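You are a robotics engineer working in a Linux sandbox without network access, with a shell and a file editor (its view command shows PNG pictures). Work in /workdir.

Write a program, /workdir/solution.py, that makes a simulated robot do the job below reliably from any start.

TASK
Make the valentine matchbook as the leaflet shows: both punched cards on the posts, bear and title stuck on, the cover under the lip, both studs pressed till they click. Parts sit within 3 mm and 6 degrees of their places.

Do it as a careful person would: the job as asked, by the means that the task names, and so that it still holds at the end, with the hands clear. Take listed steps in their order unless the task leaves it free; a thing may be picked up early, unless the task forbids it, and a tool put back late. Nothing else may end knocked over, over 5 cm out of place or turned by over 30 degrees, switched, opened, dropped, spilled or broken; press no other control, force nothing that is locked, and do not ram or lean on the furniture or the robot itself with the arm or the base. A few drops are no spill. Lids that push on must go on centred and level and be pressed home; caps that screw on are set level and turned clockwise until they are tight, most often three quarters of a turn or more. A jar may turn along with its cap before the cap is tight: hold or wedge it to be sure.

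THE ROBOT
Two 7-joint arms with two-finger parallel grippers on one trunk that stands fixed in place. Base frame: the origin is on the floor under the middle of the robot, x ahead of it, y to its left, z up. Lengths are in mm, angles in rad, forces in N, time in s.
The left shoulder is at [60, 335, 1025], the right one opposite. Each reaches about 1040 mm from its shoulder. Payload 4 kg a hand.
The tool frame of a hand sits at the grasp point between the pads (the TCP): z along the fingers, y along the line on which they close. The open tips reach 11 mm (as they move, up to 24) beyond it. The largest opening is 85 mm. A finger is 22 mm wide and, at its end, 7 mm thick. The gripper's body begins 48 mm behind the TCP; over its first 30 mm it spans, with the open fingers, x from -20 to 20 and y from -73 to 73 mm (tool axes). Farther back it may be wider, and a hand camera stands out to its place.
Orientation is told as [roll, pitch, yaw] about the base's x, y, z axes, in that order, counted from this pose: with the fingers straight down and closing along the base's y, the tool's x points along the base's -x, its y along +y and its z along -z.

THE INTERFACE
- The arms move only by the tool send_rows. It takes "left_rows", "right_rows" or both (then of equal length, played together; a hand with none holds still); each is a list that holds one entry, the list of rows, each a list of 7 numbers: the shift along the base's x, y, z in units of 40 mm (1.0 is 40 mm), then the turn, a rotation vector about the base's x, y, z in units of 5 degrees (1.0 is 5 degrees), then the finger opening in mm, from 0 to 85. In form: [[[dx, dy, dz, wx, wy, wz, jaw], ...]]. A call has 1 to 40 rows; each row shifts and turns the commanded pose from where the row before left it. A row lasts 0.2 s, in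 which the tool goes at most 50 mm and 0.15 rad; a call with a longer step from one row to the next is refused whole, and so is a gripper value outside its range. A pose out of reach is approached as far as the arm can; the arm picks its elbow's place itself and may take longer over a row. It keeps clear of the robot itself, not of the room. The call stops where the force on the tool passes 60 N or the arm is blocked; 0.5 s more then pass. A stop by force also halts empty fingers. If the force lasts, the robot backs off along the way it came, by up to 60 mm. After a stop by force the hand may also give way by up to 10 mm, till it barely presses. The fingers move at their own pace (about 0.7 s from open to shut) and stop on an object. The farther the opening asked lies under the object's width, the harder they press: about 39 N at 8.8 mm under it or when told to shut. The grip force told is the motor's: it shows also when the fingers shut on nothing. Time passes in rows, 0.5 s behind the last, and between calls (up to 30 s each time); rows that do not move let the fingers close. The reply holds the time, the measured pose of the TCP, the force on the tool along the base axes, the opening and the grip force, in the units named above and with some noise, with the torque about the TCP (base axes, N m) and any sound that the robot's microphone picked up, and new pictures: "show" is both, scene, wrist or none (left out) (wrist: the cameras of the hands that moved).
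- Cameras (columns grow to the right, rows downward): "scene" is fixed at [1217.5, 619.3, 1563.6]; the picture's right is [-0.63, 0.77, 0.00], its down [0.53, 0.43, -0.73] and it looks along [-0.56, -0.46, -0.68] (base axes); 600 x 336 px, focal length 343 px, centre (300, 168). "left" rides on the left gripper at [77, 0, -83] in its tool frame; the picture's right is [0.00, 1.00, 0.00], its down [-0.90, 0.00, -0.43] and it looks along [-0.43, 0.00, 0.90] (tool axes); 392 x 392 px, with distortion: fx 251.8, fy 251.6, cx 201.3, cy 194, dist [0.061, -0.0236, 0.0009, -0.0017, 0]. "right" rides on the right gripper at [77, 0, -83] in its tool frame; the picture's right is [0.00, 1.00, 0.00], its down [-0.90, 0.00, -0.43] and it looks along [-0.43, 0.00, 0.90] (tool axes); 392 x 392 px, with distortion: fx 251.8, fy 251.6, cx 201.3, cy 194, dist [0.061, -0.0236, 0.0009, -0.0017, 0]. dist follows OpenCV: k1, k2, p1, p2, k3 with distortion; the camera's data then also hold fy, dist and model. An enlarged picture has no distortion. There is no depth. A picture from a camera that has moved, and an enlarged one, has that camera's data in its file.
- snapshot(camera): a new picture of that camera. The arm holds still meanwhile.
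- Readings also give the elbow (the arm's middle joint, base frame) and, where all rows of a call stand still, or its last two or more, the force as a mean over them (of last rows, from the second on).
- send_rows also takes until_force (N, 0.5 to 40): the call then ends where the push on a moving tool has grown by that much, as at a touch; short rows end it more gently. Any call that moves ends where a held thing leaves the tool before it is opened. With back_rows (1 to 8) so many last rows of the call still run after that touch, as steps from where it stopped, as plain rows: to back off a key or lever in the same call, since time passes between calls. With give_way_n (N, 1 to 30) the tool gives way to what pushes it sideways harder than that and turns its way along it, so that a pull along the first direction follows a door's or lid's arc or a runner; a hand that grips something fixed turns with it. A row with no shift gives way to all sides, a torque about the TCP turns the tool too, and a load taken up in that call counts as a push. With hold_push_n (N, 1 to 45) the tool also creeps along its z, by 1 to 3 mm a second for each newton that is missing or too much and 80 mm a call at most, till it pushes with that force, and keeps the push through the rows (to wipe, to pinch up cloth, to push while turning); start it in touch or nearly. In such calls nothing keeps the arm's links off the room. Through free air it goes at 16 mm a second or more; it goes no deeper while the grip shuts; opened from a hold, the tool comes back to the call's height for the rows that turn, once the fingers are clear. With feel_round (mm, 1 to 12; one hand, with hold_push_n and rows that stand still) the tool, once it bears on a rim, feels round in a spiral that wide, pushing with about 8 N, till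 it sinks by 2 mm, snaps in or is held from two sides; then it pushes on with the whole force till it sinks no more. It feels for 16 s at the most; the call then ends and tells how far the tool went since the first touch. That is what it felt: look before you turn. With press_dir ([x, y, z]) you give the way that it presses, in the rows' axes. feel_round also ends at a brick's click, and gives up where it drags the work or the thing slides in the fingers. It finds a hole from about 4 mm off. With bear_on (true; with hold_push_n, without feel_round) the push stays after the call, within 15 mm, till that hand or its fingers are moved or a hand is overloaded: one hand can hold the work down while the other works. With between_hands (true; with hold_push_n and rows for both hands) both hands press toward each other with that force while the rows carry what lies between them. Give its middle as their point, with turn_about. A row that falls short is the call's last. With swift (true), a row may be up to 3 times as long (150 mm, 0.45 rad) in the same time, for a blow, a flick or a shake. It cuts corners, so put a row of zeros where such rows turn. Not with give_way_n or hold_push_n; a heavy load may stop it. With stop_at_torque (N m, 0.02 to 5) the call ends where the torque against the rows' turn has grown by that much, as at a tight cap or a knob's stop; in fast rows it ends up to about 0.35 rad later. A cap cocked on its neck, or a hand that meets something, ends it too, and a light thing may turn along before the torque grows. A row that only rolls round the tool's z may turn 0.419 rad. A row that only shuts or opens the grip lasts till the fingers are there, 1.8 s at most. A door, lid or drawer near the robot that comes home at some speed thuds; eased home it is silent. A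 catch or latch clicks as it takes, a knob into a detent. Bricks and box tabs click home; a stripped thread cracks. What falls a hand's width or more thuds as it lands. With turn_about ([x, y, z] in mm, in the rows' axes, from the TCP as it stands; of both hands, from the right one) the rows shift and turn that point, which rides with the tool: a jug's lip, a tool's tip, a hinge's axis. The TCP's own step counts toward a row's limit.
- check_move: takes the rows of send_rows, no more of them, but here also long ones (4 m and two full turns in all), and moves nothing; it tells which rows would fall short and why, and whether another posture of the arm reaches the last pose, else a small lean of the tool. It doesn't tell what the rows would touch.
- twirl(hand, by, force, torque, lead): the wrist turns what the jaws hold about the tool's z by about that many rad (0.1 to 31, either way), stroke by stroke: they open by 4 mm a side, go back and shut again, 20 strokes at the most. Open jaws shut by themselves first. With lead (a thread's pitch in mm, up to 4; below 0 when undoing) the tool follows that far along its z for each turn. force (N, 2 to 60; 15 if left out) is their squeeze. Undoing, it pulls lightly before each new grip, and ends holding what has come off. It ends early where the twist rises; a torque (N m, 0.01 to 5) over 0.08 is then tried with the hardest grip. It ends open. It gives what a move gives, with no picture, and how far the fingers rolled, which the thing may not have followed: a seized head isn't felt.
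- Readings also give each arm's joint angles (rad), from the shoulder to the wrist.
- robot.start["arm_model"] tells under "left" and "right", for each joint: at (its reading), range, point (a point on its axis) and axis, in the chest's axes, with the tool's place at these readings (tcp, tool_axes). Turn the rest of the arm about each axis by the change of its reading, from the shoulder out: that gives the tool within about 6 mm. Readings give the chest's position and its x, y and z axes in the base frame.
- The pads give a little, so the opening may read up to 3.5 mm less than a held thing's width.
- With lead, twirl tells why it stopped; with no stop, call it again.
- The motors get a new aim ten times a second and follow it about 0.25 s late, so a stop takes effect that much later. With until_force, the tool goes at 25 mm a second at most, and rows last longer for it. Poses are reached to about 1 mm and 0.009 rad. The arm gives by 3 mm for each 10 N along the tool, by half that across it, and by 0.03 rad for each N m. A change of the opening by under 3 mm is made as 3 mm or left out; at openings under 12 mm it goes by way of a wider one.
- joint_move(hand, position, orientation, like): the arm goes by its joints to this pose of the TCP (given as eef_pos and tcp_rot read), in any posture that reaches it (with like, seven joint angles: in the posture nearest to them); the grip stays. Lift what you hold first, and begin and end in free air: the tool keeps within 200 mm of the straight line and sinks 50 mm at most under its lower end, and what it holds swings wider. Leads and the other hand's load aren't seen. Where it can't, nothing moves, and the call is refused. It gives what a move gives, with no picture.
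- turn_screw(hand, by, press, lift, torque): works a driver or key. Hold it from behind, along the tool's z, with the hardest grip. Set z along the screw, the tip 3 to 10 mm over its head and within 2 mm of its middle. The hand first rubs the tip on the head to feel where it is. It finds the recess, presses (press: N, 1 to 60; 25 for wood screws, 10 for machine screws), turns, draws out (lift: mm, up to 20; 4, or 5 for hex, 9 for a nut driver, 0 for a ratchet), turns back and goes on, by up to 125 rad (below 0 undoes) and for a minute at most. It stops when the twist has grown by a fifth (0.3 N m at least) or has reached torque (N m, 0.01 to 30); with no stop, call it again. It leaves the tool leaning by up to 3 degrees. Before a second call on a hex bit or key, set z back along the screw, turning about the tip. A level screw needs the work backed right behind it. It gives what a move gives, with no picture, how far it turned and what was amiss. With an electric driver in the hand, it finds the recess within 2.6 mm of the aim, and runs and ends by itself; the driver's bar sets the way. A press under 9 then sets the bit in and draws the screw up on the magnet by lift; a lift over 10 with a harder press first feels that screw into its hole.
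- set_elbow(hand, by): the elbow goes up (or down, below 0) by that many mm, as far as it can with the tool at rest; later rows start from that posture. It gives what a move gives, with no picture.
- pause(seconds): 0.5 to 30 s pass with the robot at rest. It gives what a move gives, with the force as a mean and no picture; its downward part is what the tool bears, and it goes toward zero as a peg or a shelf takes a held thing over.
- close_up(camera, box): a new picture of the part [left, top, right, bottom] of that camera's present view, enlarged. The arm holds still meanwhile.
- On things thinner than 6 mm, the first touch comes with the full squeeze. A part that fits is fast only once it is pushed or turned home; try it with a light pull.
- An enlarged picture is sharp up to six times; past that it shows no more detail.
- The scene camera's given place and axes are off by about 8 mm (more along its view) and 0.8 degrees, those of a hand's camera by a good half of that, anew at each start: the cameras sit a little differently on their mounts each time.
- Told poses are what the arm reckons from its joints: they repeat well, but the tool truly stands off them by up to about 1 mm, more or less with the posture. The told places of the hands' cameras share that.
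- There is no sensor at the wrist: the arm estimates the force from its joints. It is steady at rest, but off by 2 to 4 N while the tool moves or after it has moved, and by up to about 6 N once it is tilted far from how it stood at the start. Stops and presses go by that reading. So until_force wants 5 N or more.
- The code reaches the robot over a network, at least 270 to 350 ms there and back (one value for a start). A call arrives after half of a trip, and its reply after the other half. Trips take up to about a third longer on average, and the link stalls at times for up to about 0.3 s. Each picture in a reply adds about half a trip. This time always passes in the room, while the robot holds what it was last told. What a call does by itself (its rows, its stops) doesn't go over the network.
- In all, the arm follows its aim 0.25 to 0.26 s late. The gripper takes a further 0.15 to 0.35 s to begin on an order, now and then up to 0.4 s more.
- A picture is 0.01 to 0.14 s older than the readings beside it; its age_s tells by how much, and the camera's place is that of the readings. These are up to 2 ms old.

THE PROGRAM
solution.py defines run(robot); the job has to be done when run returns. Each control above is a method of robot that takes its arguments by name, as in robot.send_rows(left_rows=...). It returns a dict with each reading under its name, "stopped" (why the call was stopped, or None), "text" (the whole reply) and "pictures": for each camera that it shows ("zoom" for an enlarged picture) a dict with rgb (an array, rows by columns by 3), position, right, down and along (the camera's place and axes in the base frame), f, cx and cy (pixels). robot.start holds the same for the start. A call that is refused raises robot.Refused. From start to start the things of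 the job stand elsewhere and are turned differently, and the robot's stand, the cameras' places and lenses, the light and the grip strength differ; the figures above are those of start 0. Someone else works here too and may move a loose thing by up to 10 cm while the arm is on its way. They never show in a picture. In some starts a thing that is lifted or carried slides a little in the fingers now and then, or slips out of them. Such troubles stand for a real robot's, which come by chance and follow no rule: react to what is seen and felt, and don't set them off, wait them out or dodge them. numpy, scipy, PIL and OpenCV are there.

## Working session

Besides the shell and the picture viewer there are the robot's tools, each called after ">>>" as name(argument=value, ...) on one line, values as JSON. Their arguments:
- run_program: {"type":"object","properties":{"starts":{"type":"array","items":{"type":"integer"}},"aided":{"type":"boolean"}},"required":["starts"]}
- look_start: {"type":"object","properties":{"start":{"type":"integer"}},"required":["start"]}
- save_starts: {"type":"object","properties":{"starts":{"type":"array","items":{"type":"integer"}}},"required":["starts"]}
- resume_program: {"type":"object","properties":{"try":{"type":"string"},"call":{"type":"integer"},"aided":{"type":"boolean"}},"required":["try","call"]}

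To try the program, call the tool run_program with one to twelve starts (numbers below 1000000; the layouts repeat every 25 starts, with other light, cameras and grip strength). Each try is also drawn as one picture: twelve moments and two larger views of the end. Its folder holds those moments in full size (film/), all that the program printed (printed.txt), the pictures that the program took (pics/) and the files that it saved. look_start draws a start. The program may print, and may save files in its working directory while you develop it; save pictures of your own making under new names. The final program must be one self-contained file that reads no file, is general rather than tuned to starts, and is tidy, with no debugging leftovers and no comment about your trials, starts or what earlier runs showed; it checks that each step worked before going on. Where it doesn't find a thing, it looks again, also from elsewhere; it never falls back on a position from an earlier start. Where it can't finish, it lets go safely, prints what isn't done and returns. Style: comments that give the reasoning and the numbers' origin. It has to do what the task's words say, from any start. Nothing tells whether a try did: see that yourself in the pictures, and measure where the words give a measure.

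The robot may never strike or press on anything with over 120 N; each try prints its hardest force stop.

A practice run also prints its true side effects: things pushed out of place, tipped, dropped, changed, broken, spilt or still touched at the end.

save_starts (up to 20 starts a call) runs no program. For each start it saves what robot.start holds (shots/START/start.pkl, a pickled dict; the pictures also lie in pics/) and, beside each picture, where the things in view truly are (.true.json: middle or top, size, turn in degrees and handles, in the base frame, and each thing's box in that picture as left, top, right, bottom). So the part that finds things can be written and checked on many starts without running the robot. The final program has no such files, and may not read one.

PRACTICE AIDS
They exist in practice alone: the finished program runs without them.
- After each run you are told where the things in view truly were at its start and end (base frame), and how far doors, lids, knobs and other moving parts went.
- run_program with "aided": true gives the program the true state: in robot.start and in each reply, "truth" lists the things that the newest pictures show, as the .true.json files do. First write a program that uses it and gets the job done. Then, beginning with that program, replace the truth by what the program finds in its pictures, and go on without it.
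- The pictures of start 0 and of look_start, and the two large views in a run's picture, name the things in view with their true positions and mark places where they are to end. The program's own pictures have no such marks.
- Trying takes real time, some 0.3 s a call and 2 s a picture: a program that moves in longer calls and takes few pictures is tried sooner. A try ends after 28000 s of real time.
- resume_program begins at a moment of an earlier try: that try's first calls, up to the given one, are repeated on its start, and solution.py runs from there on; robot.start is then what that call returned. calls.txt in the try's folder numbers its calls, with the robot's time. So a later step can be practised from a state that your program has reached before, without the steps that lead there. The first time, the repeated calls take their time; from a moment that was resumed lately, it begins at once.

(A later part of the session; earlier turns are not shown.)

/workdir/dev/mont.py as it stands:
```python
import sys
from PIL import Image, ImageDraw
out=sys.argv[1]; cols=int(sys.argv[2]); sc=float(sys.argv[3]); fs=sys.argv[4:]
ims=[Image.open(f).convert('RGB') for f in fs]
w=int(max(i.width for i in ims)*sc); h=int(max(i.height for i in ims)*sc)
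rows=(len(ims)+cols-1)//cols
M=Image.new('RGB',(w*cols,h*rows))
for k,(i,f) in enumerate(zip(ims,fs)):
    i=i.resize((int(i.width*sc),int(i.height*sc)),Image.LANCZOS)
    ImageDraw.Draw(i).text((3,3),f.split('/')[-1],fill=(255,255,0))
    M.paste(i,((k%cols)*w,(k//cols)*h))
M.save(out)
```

View /tmp/a.png

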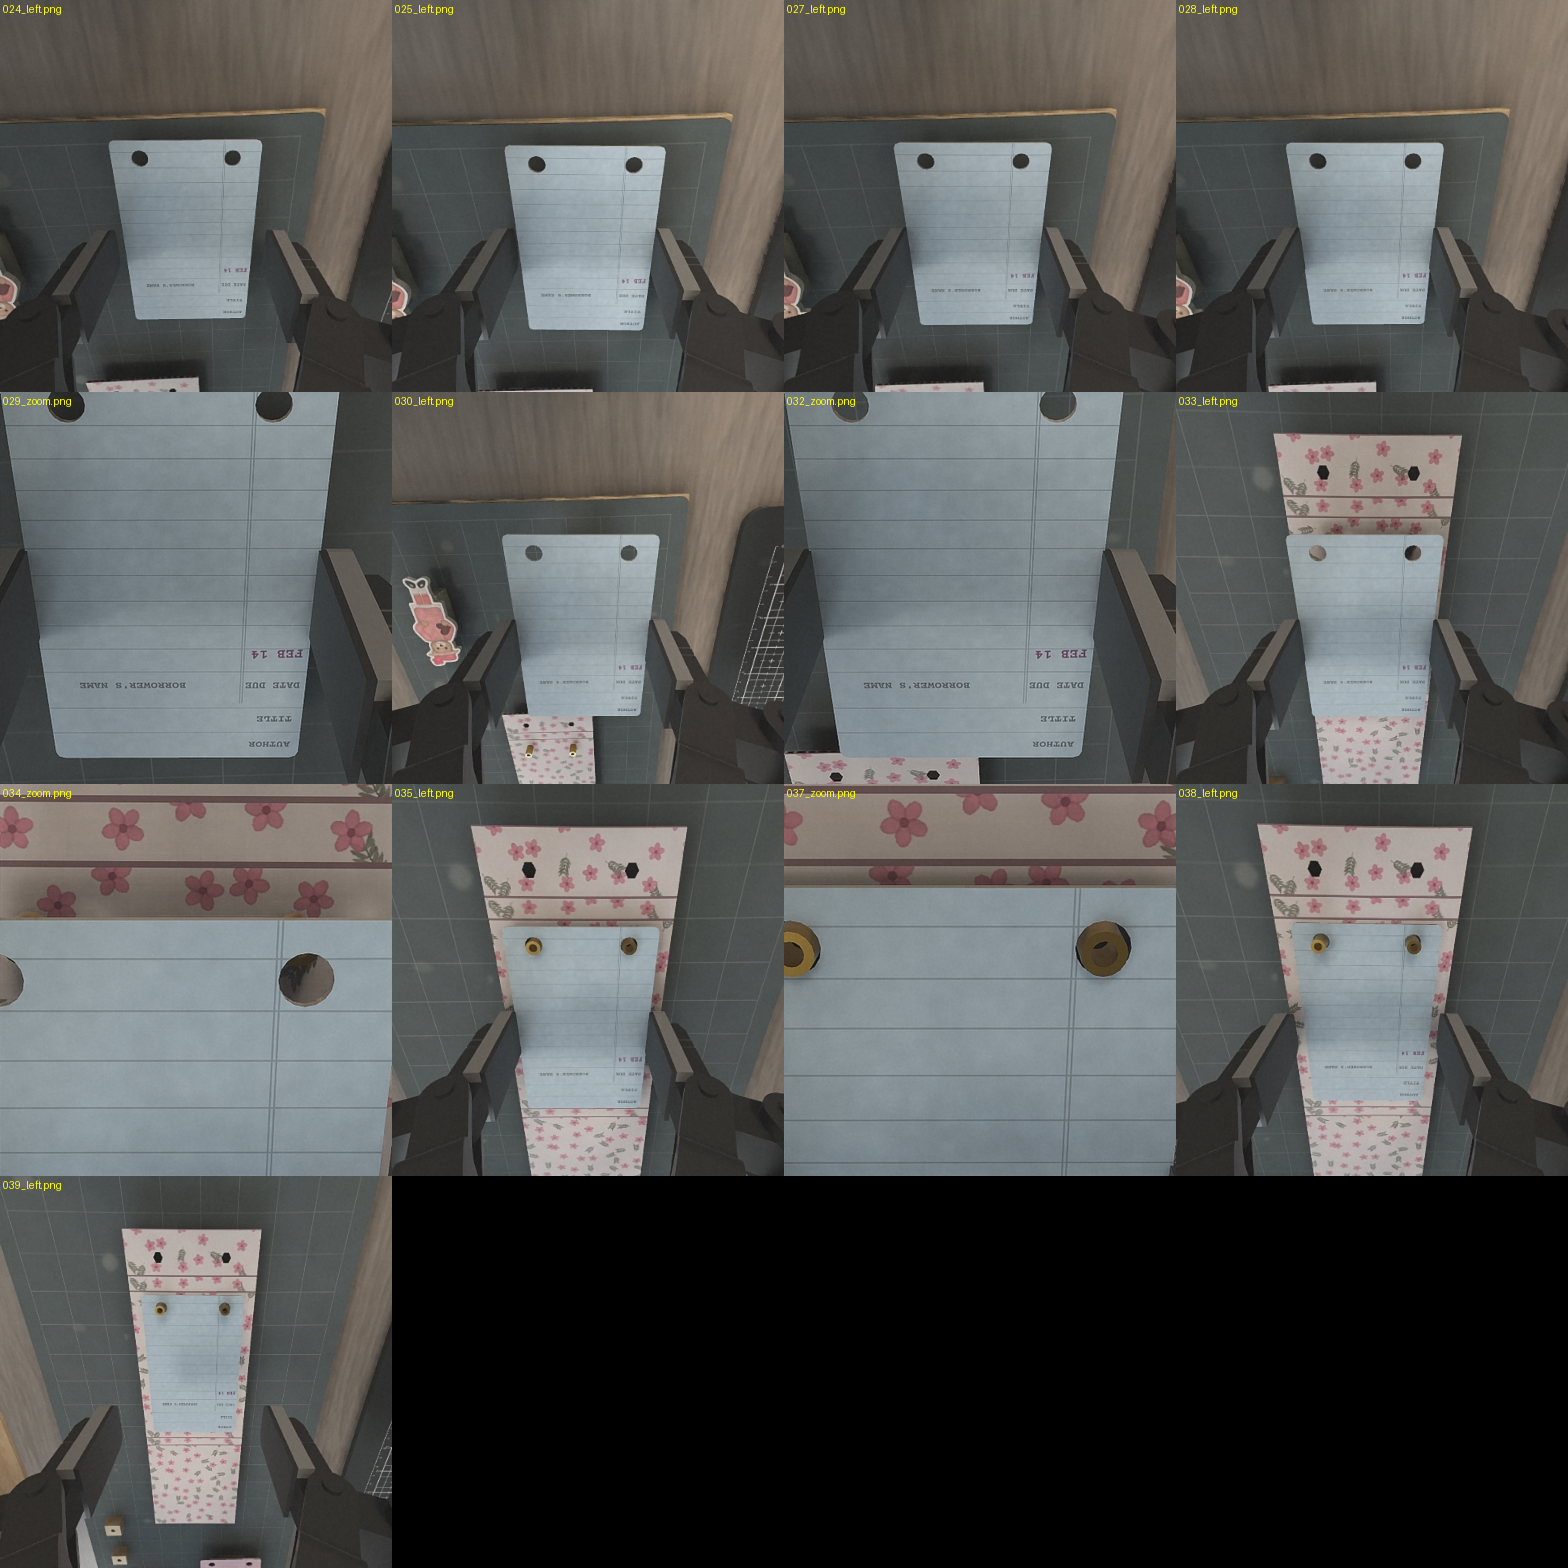

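```bash
cd /workdir; cat > dev/base.py <<'EOF'
import numpy as np, cv2
from scipy.spatial.transform import Rotation as Rot
R0=np.diag([-1.,1,-1])
def rpy2R(r): return Rot.from_euler('xyz',r).as_matrix()@R0
def ori(roll=0,pitch=0,yaw=0): return rpy2R(np.radians([roll,pitch,yaw]))
def rv(*a): return Rot.from_rotvec(np.radians(a)).as_matrix()
def tip(w): return 11+np.sqrt(57.5**2-(37-(85.4-w)/2)**2)-44
class Bot:
    def __init__(s,robot):
        s.r=robot; s.last=robot.start
        s.jaw={h:min(85.,robot.start[h+'_grip_width']) for h in('left','right')}
        s.cp={h:s.pos(h) for h in s.jaw}; s.cR={h:s.rot(h) for h in s.jaw}
    def pos(s,h): return np.array(s.last[h+'_eef_pos'],float)
    def rot(s,h): return rpy2R(s.last[h+'_tcp_rot'])
    def rows(s,h,p,R=None,jaw=None,step=40,astep=0.13,n=None,w=None):
        R=s.cR[h] if R is None else R
        if jaw is not None: s.jaw[h]=jaw
        d=np.asarray(p,float)-s.cp[h]
        if w is None: w=Rot.from_matrix(R@s.cR[h].T).as_rotvec()
        else: R=Rot.from_rotvec(w).as_matrix()@s.cR[h]
        n=n or max(1,int(np.ceil(max(np.linalg.norm(d)/step,np.linalg.norm(w)/astep))))
        s.cp[h]=np.asarray(p,float); s.cR[h]=R
        return [[*(d/n/40),*(np.degrees(w)/n/5),s.jaw[h]] for _ in range(n)]
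    def still(s,h,n): return [[0,0,0,0,0,0,s.jaw[h]]]*n
    def send(s,h,rows,**k):
        for i in range(0,len(rows),40):
            s.last=s.r.send_rows(**{h+'_rows':[[[float(v) for v in r] for r in rows[i:i+40]]]},**k)
            if s.last['stopped']:
                print('STOP',s.last['stopped']); s.cp[h]=s.pos(h); s.cR[h]=s.rot(h); break
        return s.last
    def go(s,h,p,R=None,jaw=None,step=40,astep=0.13,n=None,w=None,wait=2,**k):
        return s.send(h,s.rows(h,p,R,jaw,step,astep,n,w)+s.still(h,0 if 'until_force' in k else wait),**k)
    def cam_at(s,h,target,R,dist,**k):
        along=R@np.array([-0.431,0,0.9023]); c=np.asarray(target,float)-dist*along
        return s.go(h,c-R@np.array([77,0,-83.]),R,**k)
    def rep(s,h,tag=''):
        L=s.last
        print(tag,h,'t',L['time_s'],'p',L[h+'_eef_pos'],'err',np.round(s.pos(h)-s.cp[h],1),np.round(np.degrees(Rot.from_matrix(s.rot(h)@s.cR[h].T).as_rotvec()),1),'F',L[h+'_ft_force'],'w',L[h+'_grip_width'],'gf',L[h+'_grasp_force'],[l for l in L['text'].split('\n') if 'sound' in l or 'hear' in l or 'click' in l or 'short' in l])
def project(p,X):
    d=np.asarray(X,float)-p['position']; z=d@p['along']; x=d@p['right']/z; y=d@p['down']/z
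    if 'dist' in p and p['dist'] is not None:
        k1,k2,p1,p2,k3=p['dist']; r2=x*x+y*y; g=1+k1*r2+k2*r2*r2+k3*r2**3
        x,y=x*g+2*p1*x*y+p2*(r2+2*x*x), y*g+p1*(r2+2*y*y)+2*p2*x*y
    return np.stack([p['cx']+p['f']*x,p['cy']+p.get('fy',p['f'])*y],-1)
def zoom(b,h,X,half):
    R=b.rot(h); p=dict(f=251.8,cx=201.3,cy=194.)
    p.update(position=b.pos(h)+R@[77,0,-83],right=R@[0,1,0],down=R@[-.9023,0,-.431],along=R@[-.431,0,.9023])
    u=np.clip(project(p,X),half,391-half)
    r=b.r.close_up(camera=h,box=[int(u[0]-half),int(u[1]-half),int(u[0]+half),int(u[1]+half)]); b.lastpic=r
    return r['pictures']['zoom']
def truth(b,*names,r=None):
    out=[]
    for t in (r or b.last).get('truth',[]):
        if any(n in t['name'] for n in names):
            nm=t['name'].replace('matchbook ','').replace('padded ','').replace('punched ','')
            out.append(f"{nm}:{t['now']}" if 'now' in t else f"{nm}:{[int(v) for v in t['centre']]} y{t['yaw']} t{t['tilt']} {t['foot_top_z']}")
    print('     T',' | '.join(sorted(out)))
def peek(b,*names):
    r=b.r.snapshot(camera='scene'); truth(b,*names,r=r)
EOF
cat > dev/e1.py <<'EOF'
def run(robot):
    b=Bot(robot); h='right'
    R=ori(45,0,0)
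    def at(y,z,w=85,R=R,x=640): return np.array([x,y,z])-R@[0,-w/2,tip(w)]   # inner tip edge of the lower finger
    b.go(h,at(-185,830),R); b.rep(h)
    b.go(h,at(-181,765),R,step=15); b.rep(h)
    b.go(h,at(-175.5,765),R,step=3,show='wrist'); b.rep(h); truth(b,'wrap')
    def arc(a,r): a=np.radians(a); return at(-85-r*np.cos(a),766+r*np.sin(a))
    for a,r in((5,89),(15,86),(30,83),(45,80),(60,78),(75,76),(90,75)):
        b.go(h,arc(a,r),R,step=5,show='wrist'); b.rep(h,str(a)); truth(b,'wrap')
    b.go(h,arc(70,75),R,step=5,show='wrist'); b.rep(h,'back70'); truth(b,'wrap')
    b.go(h,arc(50,78),R,step=5,show='wrist'); b.rep(h,'back50'); truth(b,'wrap')
    for a,r in((70,75),(90,75),(110,75),(130,75),(150,75),(165,75),(170,75)):
        b.go(h,arc(a,r),R,step=5,show='wrist'); b.rep(h,str(a)); truth(b,'wrap')
    for a,r in((160,75),(140,75),(120,75)):
        b.go(h,arc(a,r),R,step=5,show='wrist'); b.rep(h,'back'+str(a)); truth(b,'wrap')
    robot.pause(seconds=5); peek(b,'wrap')
EOF
cat dev/base.py dev/e1.py > solution.py
```

```text
(no output)
```

>>> run_program(starts=[0], aided=true)

```text
start 0: the program ran to its end; ended at 58 s after 24 calls; force stops 0; side effects: none; picture: runs/006_start0/film.png
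truly, at the start (base frame, mm): blue punched card middle [675.0, 155.0, 771.0], turned 178.0 degrees; pink punched card middle [675.0, -275.0, 771.0], turned -178.0 degrees; padded bear sticker middle [580.0, 139.0, 771.0], turned -180.0 degrees; padded title sticker middle [580.0, -295.0, 771.0], turned -180.0 degrees; red press stud middle [496.0, -331.0, 757.0], turned -90.0 degrees; red press stud middle [743.0, -141.0, 758.0], turned -2.0 degrees; matchbook wrap lip middle [640.0, 41.0, 768.0], turned to 0.0 degrees (shut 90.0, open 0.0); matchbook wrap front cover middle [640.0, -133.0, 768.0], turned to -0.0 degrees (shut 90.0, open 0.0); matchbook wrap foot fold middle [640.0, 26.0, 768.0], turned to 0.0 degrees (shut 90.0, open 0.0); matchbook wrap spine middle [640.0, -85.0, 768.0], turned to -0.0 degrees (shut 90.0, open 0.0); matchbook wrap middle [640.0, -30.0, 768.0], turned -180.0 degrees; grey project board middle [635.0, -60.0, 760.0], turned -90.0 degrees
truly, at the end (base frame, mm): blue punched card middle [675.0, 155.0, 771.0], turned 178.0 degrees; pink punched card middle [675.0, -275.0, 771.0], turned -178.0 degrees; padded bear sticker middle [580.0, 139.0, 771.0], turned -180.0 degrees; padded title sticker middle [580.0, -295.0, 771.0], turned -180.0 degrees; matchbook wrap middle [640.0, -9.0, 768.0], turned -180.0 degrees; matchbook wrap spine middle [640.0, -64.0, 768.0], turned to 0.0 degrees (shut 90.0, open 0.0); grey project board middle [635.0, -60.0, 760.0], turned -90.0 degrees; matchbook wrap foot fold middle [639.0, 47.0, 768.0], turned to 0.0 degrees (shut 90.0, open 0.0); matchbook wrap lip middle [639.0, 63.0, 768.0], turned to 0.0 degrees (shut 90.0, open 0.0); matchbook wrap front cover middle [640.0, -112.0, 769.0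], turned to -0.0 degrees (shut 90.0, open 0.0); floral card scrap middle [836.0, -203.0, 756.0], turned -92.0 degrees; decorated library card middle [918.0, -128.0, 765.0], turned -68.0 degrees; black craft mat middle [949.0, -100.0, 753.0], turned -90.0 degrees; envelope cutout middle [913.0, 135.0, 757.0], turned -90.0 degrees; black jar lid middle [963.0, 58.0, 769.0], turned -89.0 degrees; scoring board middle [970.0, -87.0, 762.0], turned -89.0 degrees
truly, parts that move: matchbook wrap lip turns from 90 (shut) to 0 (open) degrees: 0 at the start, 0 to 0 on the way, 0 at the end; matchbook wrap front cover turns from 90 (shut) to 0 (open) degrees: -0 at the start, -0 to 1.6 on the way, -0 at the end; matchbook wrap foot fold turns from 90 (shut) to 0 (open) degrees: 0 at the start, 0 to 0 on the way, 0 at the end; matchbook wrap spine turns from 90 (shut) to 0 (open) degrees: -0 at the start, -0 to 1.7 on the way, 0 at the end
0.2  0.1] F [1.3, 1.0, 3.6] w 85.3 gf 0.0 []
     T wrap foot fold:0.0 | wrap front cover:-0.0 | wrap lip:0.0 | wrap spine:0.0 | wrap:[640, -9, 768] y-180.0 t0 [768.0, 769.0]
90 right t 32.7 p [640.3, -62.7, 879.2] err [0.3 0.2 0.2] [ 0.1 -0.2  0.1] F [-0.7, -0.9, 2.4] w 85.3 gf 0.2 []
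     T wrap foot fold:0.0 | wrap front cover:-0.0 | wrap lip:0.0 | wrap spine:0.0 | wrap:[640, -9, 768] y-180.0 t0 [768.0, 769.0]
110 right t 35.3 p [640.3, -36.6, 874.1] err [ 0.3  0.6 -0.3] [ 0.2 -0.2  0.1] F [1.5, 1.3, 2.2] w 85.3 gf 0.1 []
     T wrap foot fold:0.0 | wrap front cover:-0.0 | wrap lip:0.0 | wrap spine:0.0 | wrap:[640, -9, 768] y-180.0 t0 [768.0, 769.0]
130 right t 37.8 p [640.7, -13.9, 861.3] err [ 0.7  0.7 -0.1] [ 0.2 -0.1  0.1] F [-0.7, -0.3, 3.5] w 85.3 gf 0.1 []
     T wrap foot fold:0.0 | wrap front cover:-0.0 | wrap lip:0.0 | wrap spine:0.0 | wrap:[640, -9, 768] y-180.0 t0 [768.0, 769.0]
150 right t 40.4 p [640.5, 3.1, 841.5] err [0.5 1.  0. ] [ 0.2 -0.1  0.1] F [1.1, -0.4, 2.0] w 85.3 gf 0.0 []
     T wrap foot fold:0.0 | wrap front cover:-0.0 | wrap lip:0.0 | wrap spine:0.0 | wrap:[640, -9, 768] y-180.0 t0 [768.0, 769.0]
165 right t 42.6 p [640.4, 10.5, 823.2] err [ 0.4  0.9 -0.2] [ 0.1 -0.2  0.1] F [1.0, -1.2, 2.5] w 85.3 gf 0.1 []
     T wrap foot fold:0.0 | wrap front cover:-0.0 | wrap lip:0.0 | wrap spine:0.0 | wrap:[640, -9, 768] y-180.0 t0 [768.0, 769.0]
170 right t 44.4 p [640.2, 11.6, 816.8] err [ 0.2  0.6 -0.2] [ 0.2 -0.1  0.1] F [2.4, -1.3, 3.4] w 85.3 gf 0.1 []
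     T wrap foot fold:0.0 | wrap front cover:-0.0 | wrap lip:0.0 | wrap spine:0.0 | wrap:[640, -9, 768] y-180.0 t0 [768.0, 769.0]
back160 right t 46.3 p [640.7, 8.4, 829.4] err [ 0.7  0.8 -0.2] [ 0.1 -0.2  0.1] F [2.4, 0.7, 3.8] w 85.3 gf 0.2 []
     T wrap foot fold:0.0 | wrap front cover:-0.0 | wrap lip:0.0 | wrap spine:0.0 | wrap:[640, -9, 768] y-180.0 t0 [768.0, 769.0]
back140 right t 48.9 p [640.6, -4.8, 852.6] err [0.6 0.6 0.4] [ 0.1 -0.2  0.1] F [0.7, 0.5, 2.8] w 85.3 gf 0.0 []
     T wrap foot fold:0.0 | wrap front cover:-0.0 | wrap lip:0.0 | wrap spine:0.0 | wrap:[640, -9, 768] y-180.0 t0 [768.0, 769.0]
back120 right t 51.5 p [640.4, -24.3, 869.0] err [0.4 1.1 0.1] [ 0.1 -0.2  0.1] F [0.6, 1.3, 3.3] w 85.3 gf 0.1 []
     T wrap foot fold:0.0 | wrap front cover:-0.0 | wrap lip:0.0 | wrap spine:0.0 | wrap:[640, -9, 768] y-180.0 t0 [768.0, 769.0]
     T wrap foot fold:0.0 | wrap front cover:-0.0 | wrap lip:0.0 | wrap spine:0.0 | wrap:[640, -9, 768] y-180.0 t0 [768.0, 769.0]
```

```bash
cd /workdir; cat > dev/last.sh <<'EOF'
#!/bin/bash
# montage of the newest run's pictures
D=$(ls -d /workdir/runs/* | sort | tail -1); echo $D
F=($(ls $D/pics/*.png | grep -v '/000_'))
python3 /workdir/dev/mont.py /tmp/a.png ${1:-5} ${2:-0.8} ${F[@]:${3:-0}:${4:-25}}
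EOF
chmod +x dev/last.sh; dev/last.sh; cat $(ls -d runs/* | tail -1)/printed.txt
```

```text
/workdir/runs/006_start0
 right t 2.9 p [640.6, -162.4, 867.8] err [ 0.6  0.5 -0.2] [-0.1  0.2  0.2] F [1.7, -1.6, 3.1] w 85.3 gf 0.0 []
 right t 5.1 p [640.6, -158.3, 802.9] err [ 0.6  0.6 -0.1] [-0.2  0.2  0.1] F [-0.1, -1.1, 1.3] w 85.3 gf 0.1 []
 right t 6.8 p [641.2, -153.1, 803.1] err [1.2 0.3 0.1] [-0.2  0.2  0.1] F [0.1, -2.4, 1.9] w 85.3 gf 0.0 []
     T wrap foot fold:0.0 | wrap front cover:-0.0 | wrap lip:0.0 | wrap spine:-0.0 | wrap:[640, -30, 768] y-180.0 t0 [768.0, 769.0]
5 right t 8.5 p [640.7, -151.1, 811.9] err [0.7 0.4 0.2] [ 0.1 -0.2  0.1] F [0.0, -2.0, 1.9] w 85.3 gf 0.0 []
     T wrap foot fold:0.0 | wrap front cover:1.1 | wrap lip:0.0 | wrap spine:1.3 | wrap:[640, -28, 770] y-180.0 t1 [768.0, 771.0]
15 right t 10.7 p [640.4, -145.6, 826.4] err [0.4 0.3 0.2] [ 0.2 -0.1  0.1] F [1.3, -1.2, 1.8] w 85.3 gf 0.0 []
     T wrap foot fold:0.0 | wrap front cover:1.4 | wrap lip:0.0 | wrap spine:1.5 | wrap:[640, -23, 773] y-180.0 t5 [769.0, 778.0]
30 right t 13.1 p [640.7, -134.9, 845.5] err [ 0.7 -0.2  0. ] [ 0.1 -0.2  0.1] F [0.5, 0.2, 0.5] w 85.3 gf 0.0 []
     T wrap foot fold:0.0 | wrap front cover:1.6 | wrap lip:0.0 | wrap spine:1.7 | wrap:[640, -14, 777] y-180.0 t10 [768.0, 787.0]
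45 right t 15.4 p [640.4, -119.5, 860.4] err [ 0.4 -0.1 -0.1] [ 0.1 -0.2  0.1] F [1.4, 0.5, 1.7] w 85.3 gf 0.1 []
     T wrap foot fold:0.0 | wrap front cover:-0.0 | wrap lip:0.0 | wrap spine:0.0 | wrap:[640, -9, 768] y-180.0 t0 [768.0, 769.0]
60 right t 17.8 p [640.5, -102.0, 871.6] err [ 0.5 -0.1  0.1] [ 0.1 -0.2  0.1] F [1.2, 1.6, 1.6] w 85.3 gf 0.0 []
     T wrap foot fold:0.0 | wrap front cover:-0.0 | wrap lip:0.0 | wrap spine:0.0 | wrap:[640, -9, 768] y-180.0 t0 [768.0, 769.0]
75 right t 20.2 p [640.3, -82.2, 877.4] err [0.3 0.3 0. ] [ 0.1 -0.2  0.1] F [0.9, 1.0, 1.2] w 85.3 gf 0.1 []
     T wrap foot fold:0.0 | wrap front cover:-0.0 | wrap lip:0.0 | wrap spine:0.0 | wrap:[640, -9, 768] y-180.0 t0 [768.0, 769.0]
90 right t 22.4 p [640.4, -62.1, 879.1] err [0.4 0.8 0.1] [ 0.1 -0.2  0.1] F [-0.8, 1.4, 1.2] w 85.3 gf 0.0 []
     T wrap foot fold:0.0 | wrap front cover:-0.0 | wrap lip:0.0 | wrap spine:0.0 | wrap:[640, -9, 768] y-180.0 t0 [768.0, 769.0]
back70 right t 25.0 p [640.3, -88.2, 873.9] err [ 0.3  0.3 -0.5] [ 0.2 -0.1  0.1] F [0.2, 0.5, 0.2] w 85.3 gf 0.1 []
     T wrap foot fold:0.0 | wrap front cover:-0.0 | wrap lip:0.0 | wrap spine:0.0 | wrap:[640, -9, 768] y-180.0 t0 [768.0, 769.0]
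back50 right t 27.5 p [640.3, -113.1, 863.0] err [ 0.3 -0.1 -0.7] [ 0.2 -0.1  0.1] F [-0.3, 0.1, 0.1] w 85.3 gf 0.1 []
     T wrap foot fold:0.0 | wrap front cover:-0.0 | wrap lip:0.0 | wrap spine:0.0 | wrap:[640, -9, 768] y-180.0 t0 [768.0, 769.0]
70 right t 30.1 p [641.1, -88.5, 874.5] err [1.1 0.  0.1] [ 0.1 -0.2  0.1] F [1.3, 1.0, 3.6] w 85.3 gf 0.0 []
     T wrap foot fold:0.0 | wrap front cover:-0.0 | wrap lip:0.0 | wrap spine:0.0 | wrap:[640, -9, 768] y-180.0 t0 [768.0, 769.0]
90 right t 32.7 p [640.3, -62.7, 879.2] err [0.3 0.2 0.2] [ 0.1 -0.2  0.1] F [-0.7, -0.9, 2.4] w 85.3 gf 0.2 []
     T wrap foot fold:0.0 | wrap front cover:-0.0 | wrap lip:0.0 | wrap spine:0.0 | wrap:[640, -9, 768] y-180.0 t0 [768.0, 769.0]
110 right t 35.3 p [640.3, -36.6, 874.1] err [ 0.3  0.6 -0.3] [ 0.2 -0.2  0.1] F [1.5, 1.3, 2.2] w 85.3 gf 0.1 []
     T wrap foot fold:0.0 | wrap front cover:-0.0 | wrap lip:0.0 | wrap spine:0.0 | wrap:[640, -9, 768] y-180.0 t0 [768.0, 769.0]
130 right t 37.8 p [640.7, -13.9, 861.3] err [ 0.7  0.7 -0.1] [ 0.2 -0.1  0.1] F [-0.7, -0.3, 3.5] w 85.3 gf 0.1 []
     T wrap foot fold:0.0 | wrap front cover:-0.0 | wrap lip:0.0 | wrap spine:0.0 | wrap:[640, -9, 768] y-180.0 t0 [768.0, 769.0]
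150 right t 40.4 p [640.5, 3.1, 841.5] err [0.5 1.  0. ] [ 0.2 -0.1  0.1] F [1.1, -0.4, 2.0] w 85.3 gf 0.0 []
     T wrap foot fold:0.0 | wrap front cover:-0.0 | wrap lip:0.0 | wrap spine:0.0 | wrap:[640, -9, 768] y-180.0 t0 [768.0, 769.0]
165 right t 42.6 p [640.4, 10.5, 823.2] err [ 0.4  0.9 -0.2] [ 0.1 -0.2  0.1] F [1.0, -1.2, 2.5] w 85.3 gf 0.1 []
     T wrap foot fold:0.0 | wrap front cover:-0.0 | wrap lip:0.0 | wrap spine:0.0 | wrap:[640, -9, 768] y-180.0 t0 [768.0, 769.0]
170 right t 44.4 p [640.2, 11.6, 816.8] err [ 0.2  0.6 -0.2] [ 0.2 -0.1  0.1] F [2.4, -1.3, 3.4] w 85.3 gf 0.1 []
     T wrap foot fold:0.0 | wrap front cover:-0.0 | wrap lip:0.0 | wrap spine:0.0 | wrap:[640, -9, 768] y-180.0 t0 [768.0, 769.0]
back160 right t 46.3 p [640.7, 8.4, 829.4] err [ 0.7  0.8 -0.2] [ 0.1 -0.2  0.1] F [2.4, 0.7, 3.8] w 85.3 gf 0.2 []
     T wrap foot fold:0.0 | wrap front cover:-0.0 | wrap lip:0.0 | wrap spine:0.0 | wrap:[640, -9, 768] y-180.0 t0 [768.0, 769.0]
back140 right t 48.9 p [640.6, -4.8, 852.6] err [0.6 0.6 0.4] [ 0.1 -0.2  0.1] F [0.7, 0.5, 2.8] w 85.3 gf 0.0 []
     T wrap foot fold:0.0 | wrap front cover:-0.0 | wrap lip:0.0 | wrap spine:0.0 | wrap:[640, -9, 768] y-180.0 t0 [768.0, 769.0]
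back120 right t 51.5 p [640.4, -24.3, 869.0] err [0.4 1.1 0.1] [ 0.1 -0.2  0.1] F [0.6, 1.3, 3.3] w 85.3 gf 0.1 []
     T wrap foot fold:0.0 | wrap front cover:-0.0 | wrap lip:0.0 | wrap spine:0.0 | wrap:[640, -9, 768] y-180.0 t0 [768.0, 769.0]
     T wrap foot fold:0.0 | wrap front cover:-0.0 | wrap lip:0.0 | wrap spine:0.0 | wrap:[640, -9, 768] y-180.0 t0 [768.0, 769.0]
```

View /tmp/a.png

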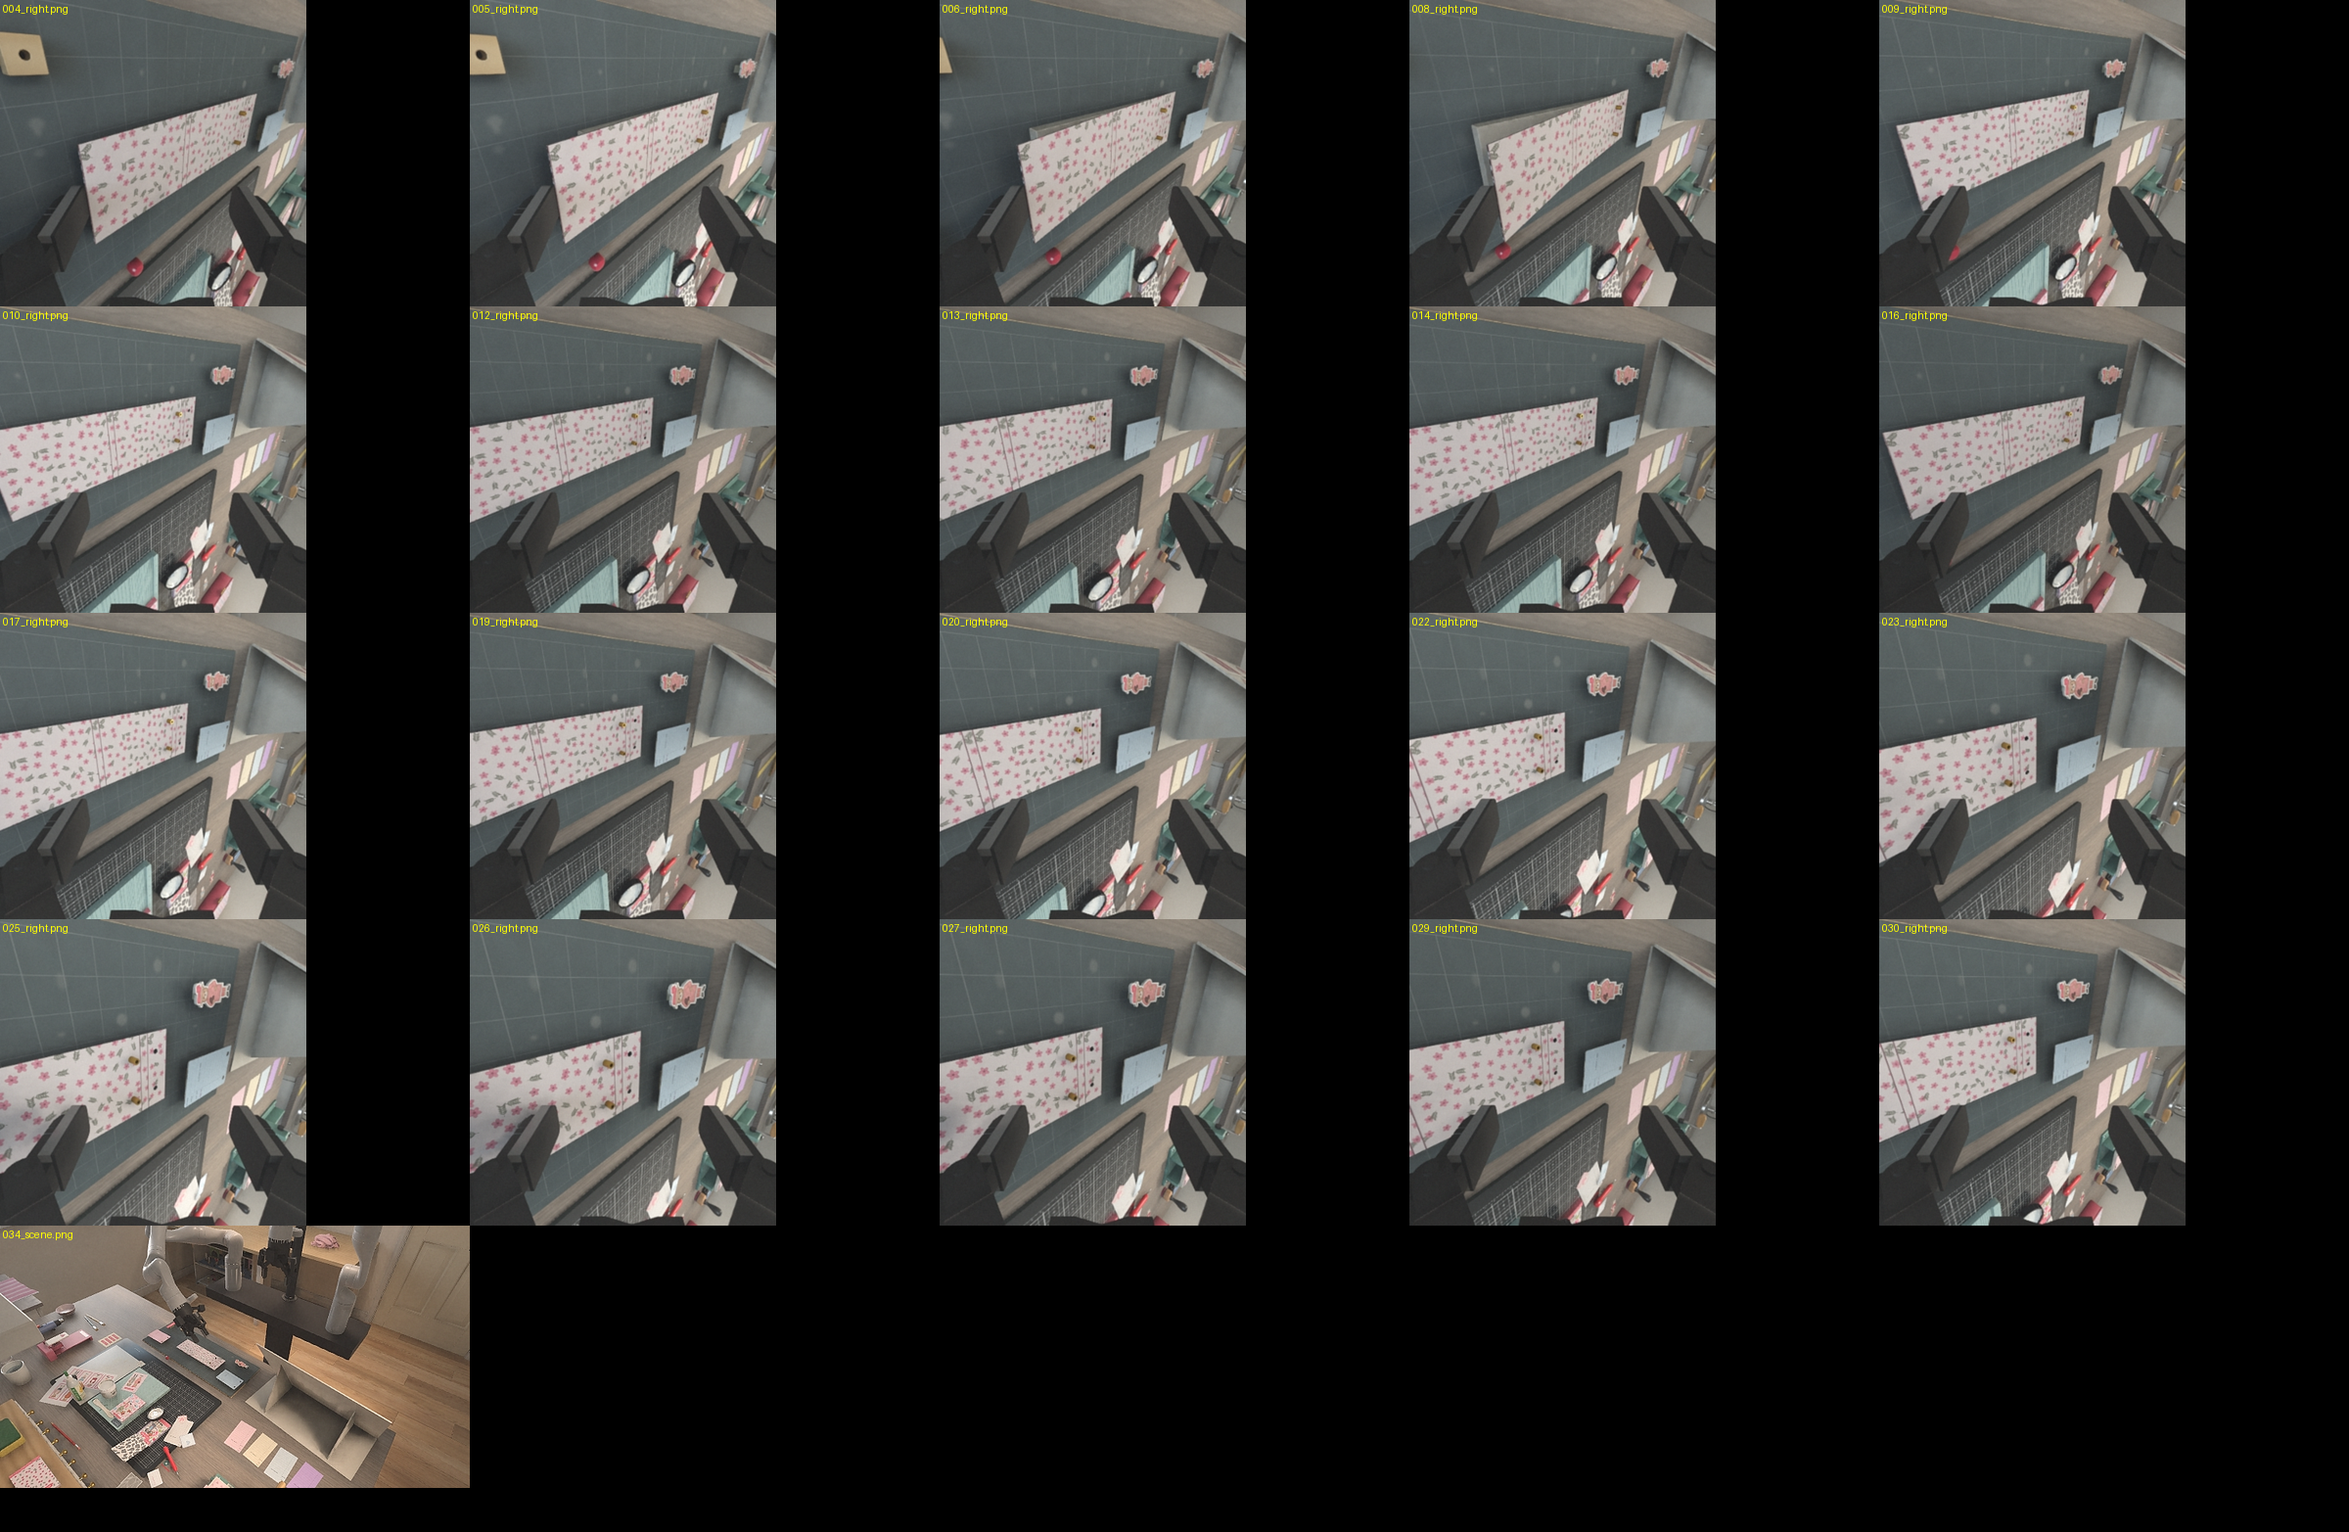

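```bash
cd /workdir; cat >> dev/base.py <<'EOF'
import builtins
def print(*a,**k):
    with open('log.txt','a') as f: builtins.print(*a,file=f,**k)
EOF
cat > dev/e1.py <<'EOF'
def run(robot):
    b=Bot(robot); h='left'
    RL=ori(-30,0,0)
    def atl(y,z): return np.array([640,y,z])-RL@[0,7,tip(0)]
    b.go(h,atl(17,830),RL,jaw=0); b.go(h,atl(17,773),RL,step=15); b.rep(h)
    b.go(h,atl(17,765),RL,step=1,until_force=6); b.rep(h)
    b.go(h,b.cp[h]-[0,0,3],RL,step=1,wait=3); b.rep(h,'press')
    h='right'
    R=ori(45,0,0)
    def at(y,z,w=85,R=R,x=640): return np.array([x,y,z])-R@[0,-w/2,tip(w)]   # inner tip edge of the lower finger
    b.go(h,at(-185,830),R); 
    b.go(h,at(-181,765),R,step=15)
    b.go(h,at(-174,764.5),R,step=3); b.rep(h)
    def arc(a,r,w=85): a=np.radians(a); return at(-85-r*np.cos(a),766+r*np.sin(a),w)
    for a,r in((5,88),(15,85),(30,82),(45,80),(60,78),(75,76),(90,75)):
        b.go(h,arc(a,r),R,step=5,show='wrist' if a%45==0 else 'none'); b.rep(h,str(a)); truth(b,'wrap')
    b.go(h,arc(70,75),R,step=5,show='wrist'); b.rep(h,'back70'); truth(b,'wrap')
    b.go(h,arc(50,78),R,step=5,show='wrist'); b.rep(h,'back50'); truth(b,'wrap')
    for a,r,w in((70,75,70),(90,75,50),(110,70,20),(130,65,0),(150,60,0),(160,60,0),(168,60,0)):
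        b.go(h,arc(a,r,w),R,jaw=w,step=5,show='wrist'); b.rep(h,str(a)); truth(b,'wrap')
    b.rep('left')
    for a,r in((150,60),(130,60),(100,60),(80,60)):
        b.go(h,arc(a,r,0),R,step=5,show='wrist'); b.rep(h,'back'+str(a)); truth(b,'wrap')
    robot.pause(seconds=5); peek(b,'wrap')
EOF
cat dev/base.py dev/e1.py > solution.py; cat > dev/last.sh <<'EOF'
#!/bin/bash
# montage of the newest run's pictures
D=$(ls -d /workdir/runs/* | sort | tail -1); echo $D; cat $D/log.txt 2>/dev/null | cut -c1-260
F=($(ls $D/pics/*.png | grep -v '/000_' | grep -v scene))
python3 /workdir/dev/mont.py /tmp/a.png ${1:-5} ${2:-0.8} ${F[@]:${3:-0}:${4:-20}}
EOF
```

```text
(no output)
```

>>> run_program(starts=[0], aided=true)

```text
start 0: the program ran to its end; ended at 69 s after 29 calls; force stops 0; side effects: mb book is still touched; picture: runs/007_start0/film.png
truly, at the start (base frame, mm): blue punched card middle [675.0, 155.0, 771.0], turned 178.0 degrees; pink punched card middle [675.0, -275.0, 771.0], turned -178.0 degrees; padded bear sticker middle [580.0, 139.0, 771.0], turned -180.0 degrees; padded title sticker middle [580.0, -295.0, 771.0], turned -180.0 degrees; red press stud middle [496.0, -331.0, 757.0], turned -90.0 degrees; red press stud middle [743.0, -141.0, 758.0], turned -2.0 degrees; matchbook wrap lip middle [640.0, 41.0, 768.0], turned to 0.0 degrees (shut 90.0, open 0.0); matchbook wrap front cover middle [640.0, -133.0, 768.0], turned to -0.0 degrees (shut 90.0, open 0.0); matchbook wrap foot fold middle [640.0, 26.0, 768.0], turned to 0.0 degrees (shut 90.0, open 0.0); matchbook wrap spine middle [640.0, -85.0, 768.0], turned to -0.0 degrees (shut 90.0, open 0.0); matchbook wrap middle [640.0, -30.0, 768.0], turned -180.0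 degrees; grey project board middle [635.0, -60.0, 760.0], turned -90.0 degrees
truly, at the end (base frame, mm): blue punched card middle [675.0, 155.0, 771.0], turned 178.0 degrees; pink punched card middle [675.0, -275.0, 771.0], turned -178.0 degrees; padded bear sticker middle [580.0, 139.0, 771.0], turned 180.0 degrees; matchbook wrap foot fold middle [641.0, 26.0, 769.0], turned to 0.8 degrees (shut 90.0, open 0.0); matchbook wrap lip middle [641.0, 41.0, 769.0], turned to -0.0 degrees (shut 90.0, open 0.0); matchbook wrap middle [642.0, -30.0, 768.0], turned -180.0 degrees; matchbook wrap front cover middle [642.0, -40.0, 797.0], turned to -19.1 degrees (shut 90.0, open 0.0); matchbook wrap spine middle [642.0, -79.0, 770.0], turned to 162.8 degrees (shut 90.0, open 0.0); grey project board middle [635.0, -60.0, 760.0], turned -90.0 degrees; floral card scrap middle [836.0, -203.0, 756.0], turned -92.0 degrees; decorated library card middle [918.0, -128.0, 765.0], turned -68.0 degrees; envelope cutout middle [913.0, 135.0, 757.0], turned -90.0 degrees; black craft mat middle [949.0, -100.0, 753.0], turned -90.0 degrees; black jar lid middle [963.0, 58.0, 769.0], turned -89.0 degrees; scoring board middle [970.0, -87.0, 762.0], turned -89.0 degrees; blank library card middle [955.0, 165.0, 756.0], turned -71.0 degrees
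truly, parts that move: matchbook wrap lip turns from 90 (shut) to 0 (open) degrees: 0 at the start, 0 to 0 on the way, -0 at the end; matchbook wrap front cover turns from 90 (shut) to 0 (open) degrees: -0 at the start, -61.1 to 13.9 on the way, -19.1 at the end; matchbook wrap foot fold turns from 90 (shut) to 0 (open) degrees: 0 at the start, 0 to 0.8 on the way, 0.8 at the end; matchbook wrap spine turns from 90 (shut) to 0 (open) degrees: -0 at the start, -0 to 172 on the way, 162.8 at the end
```

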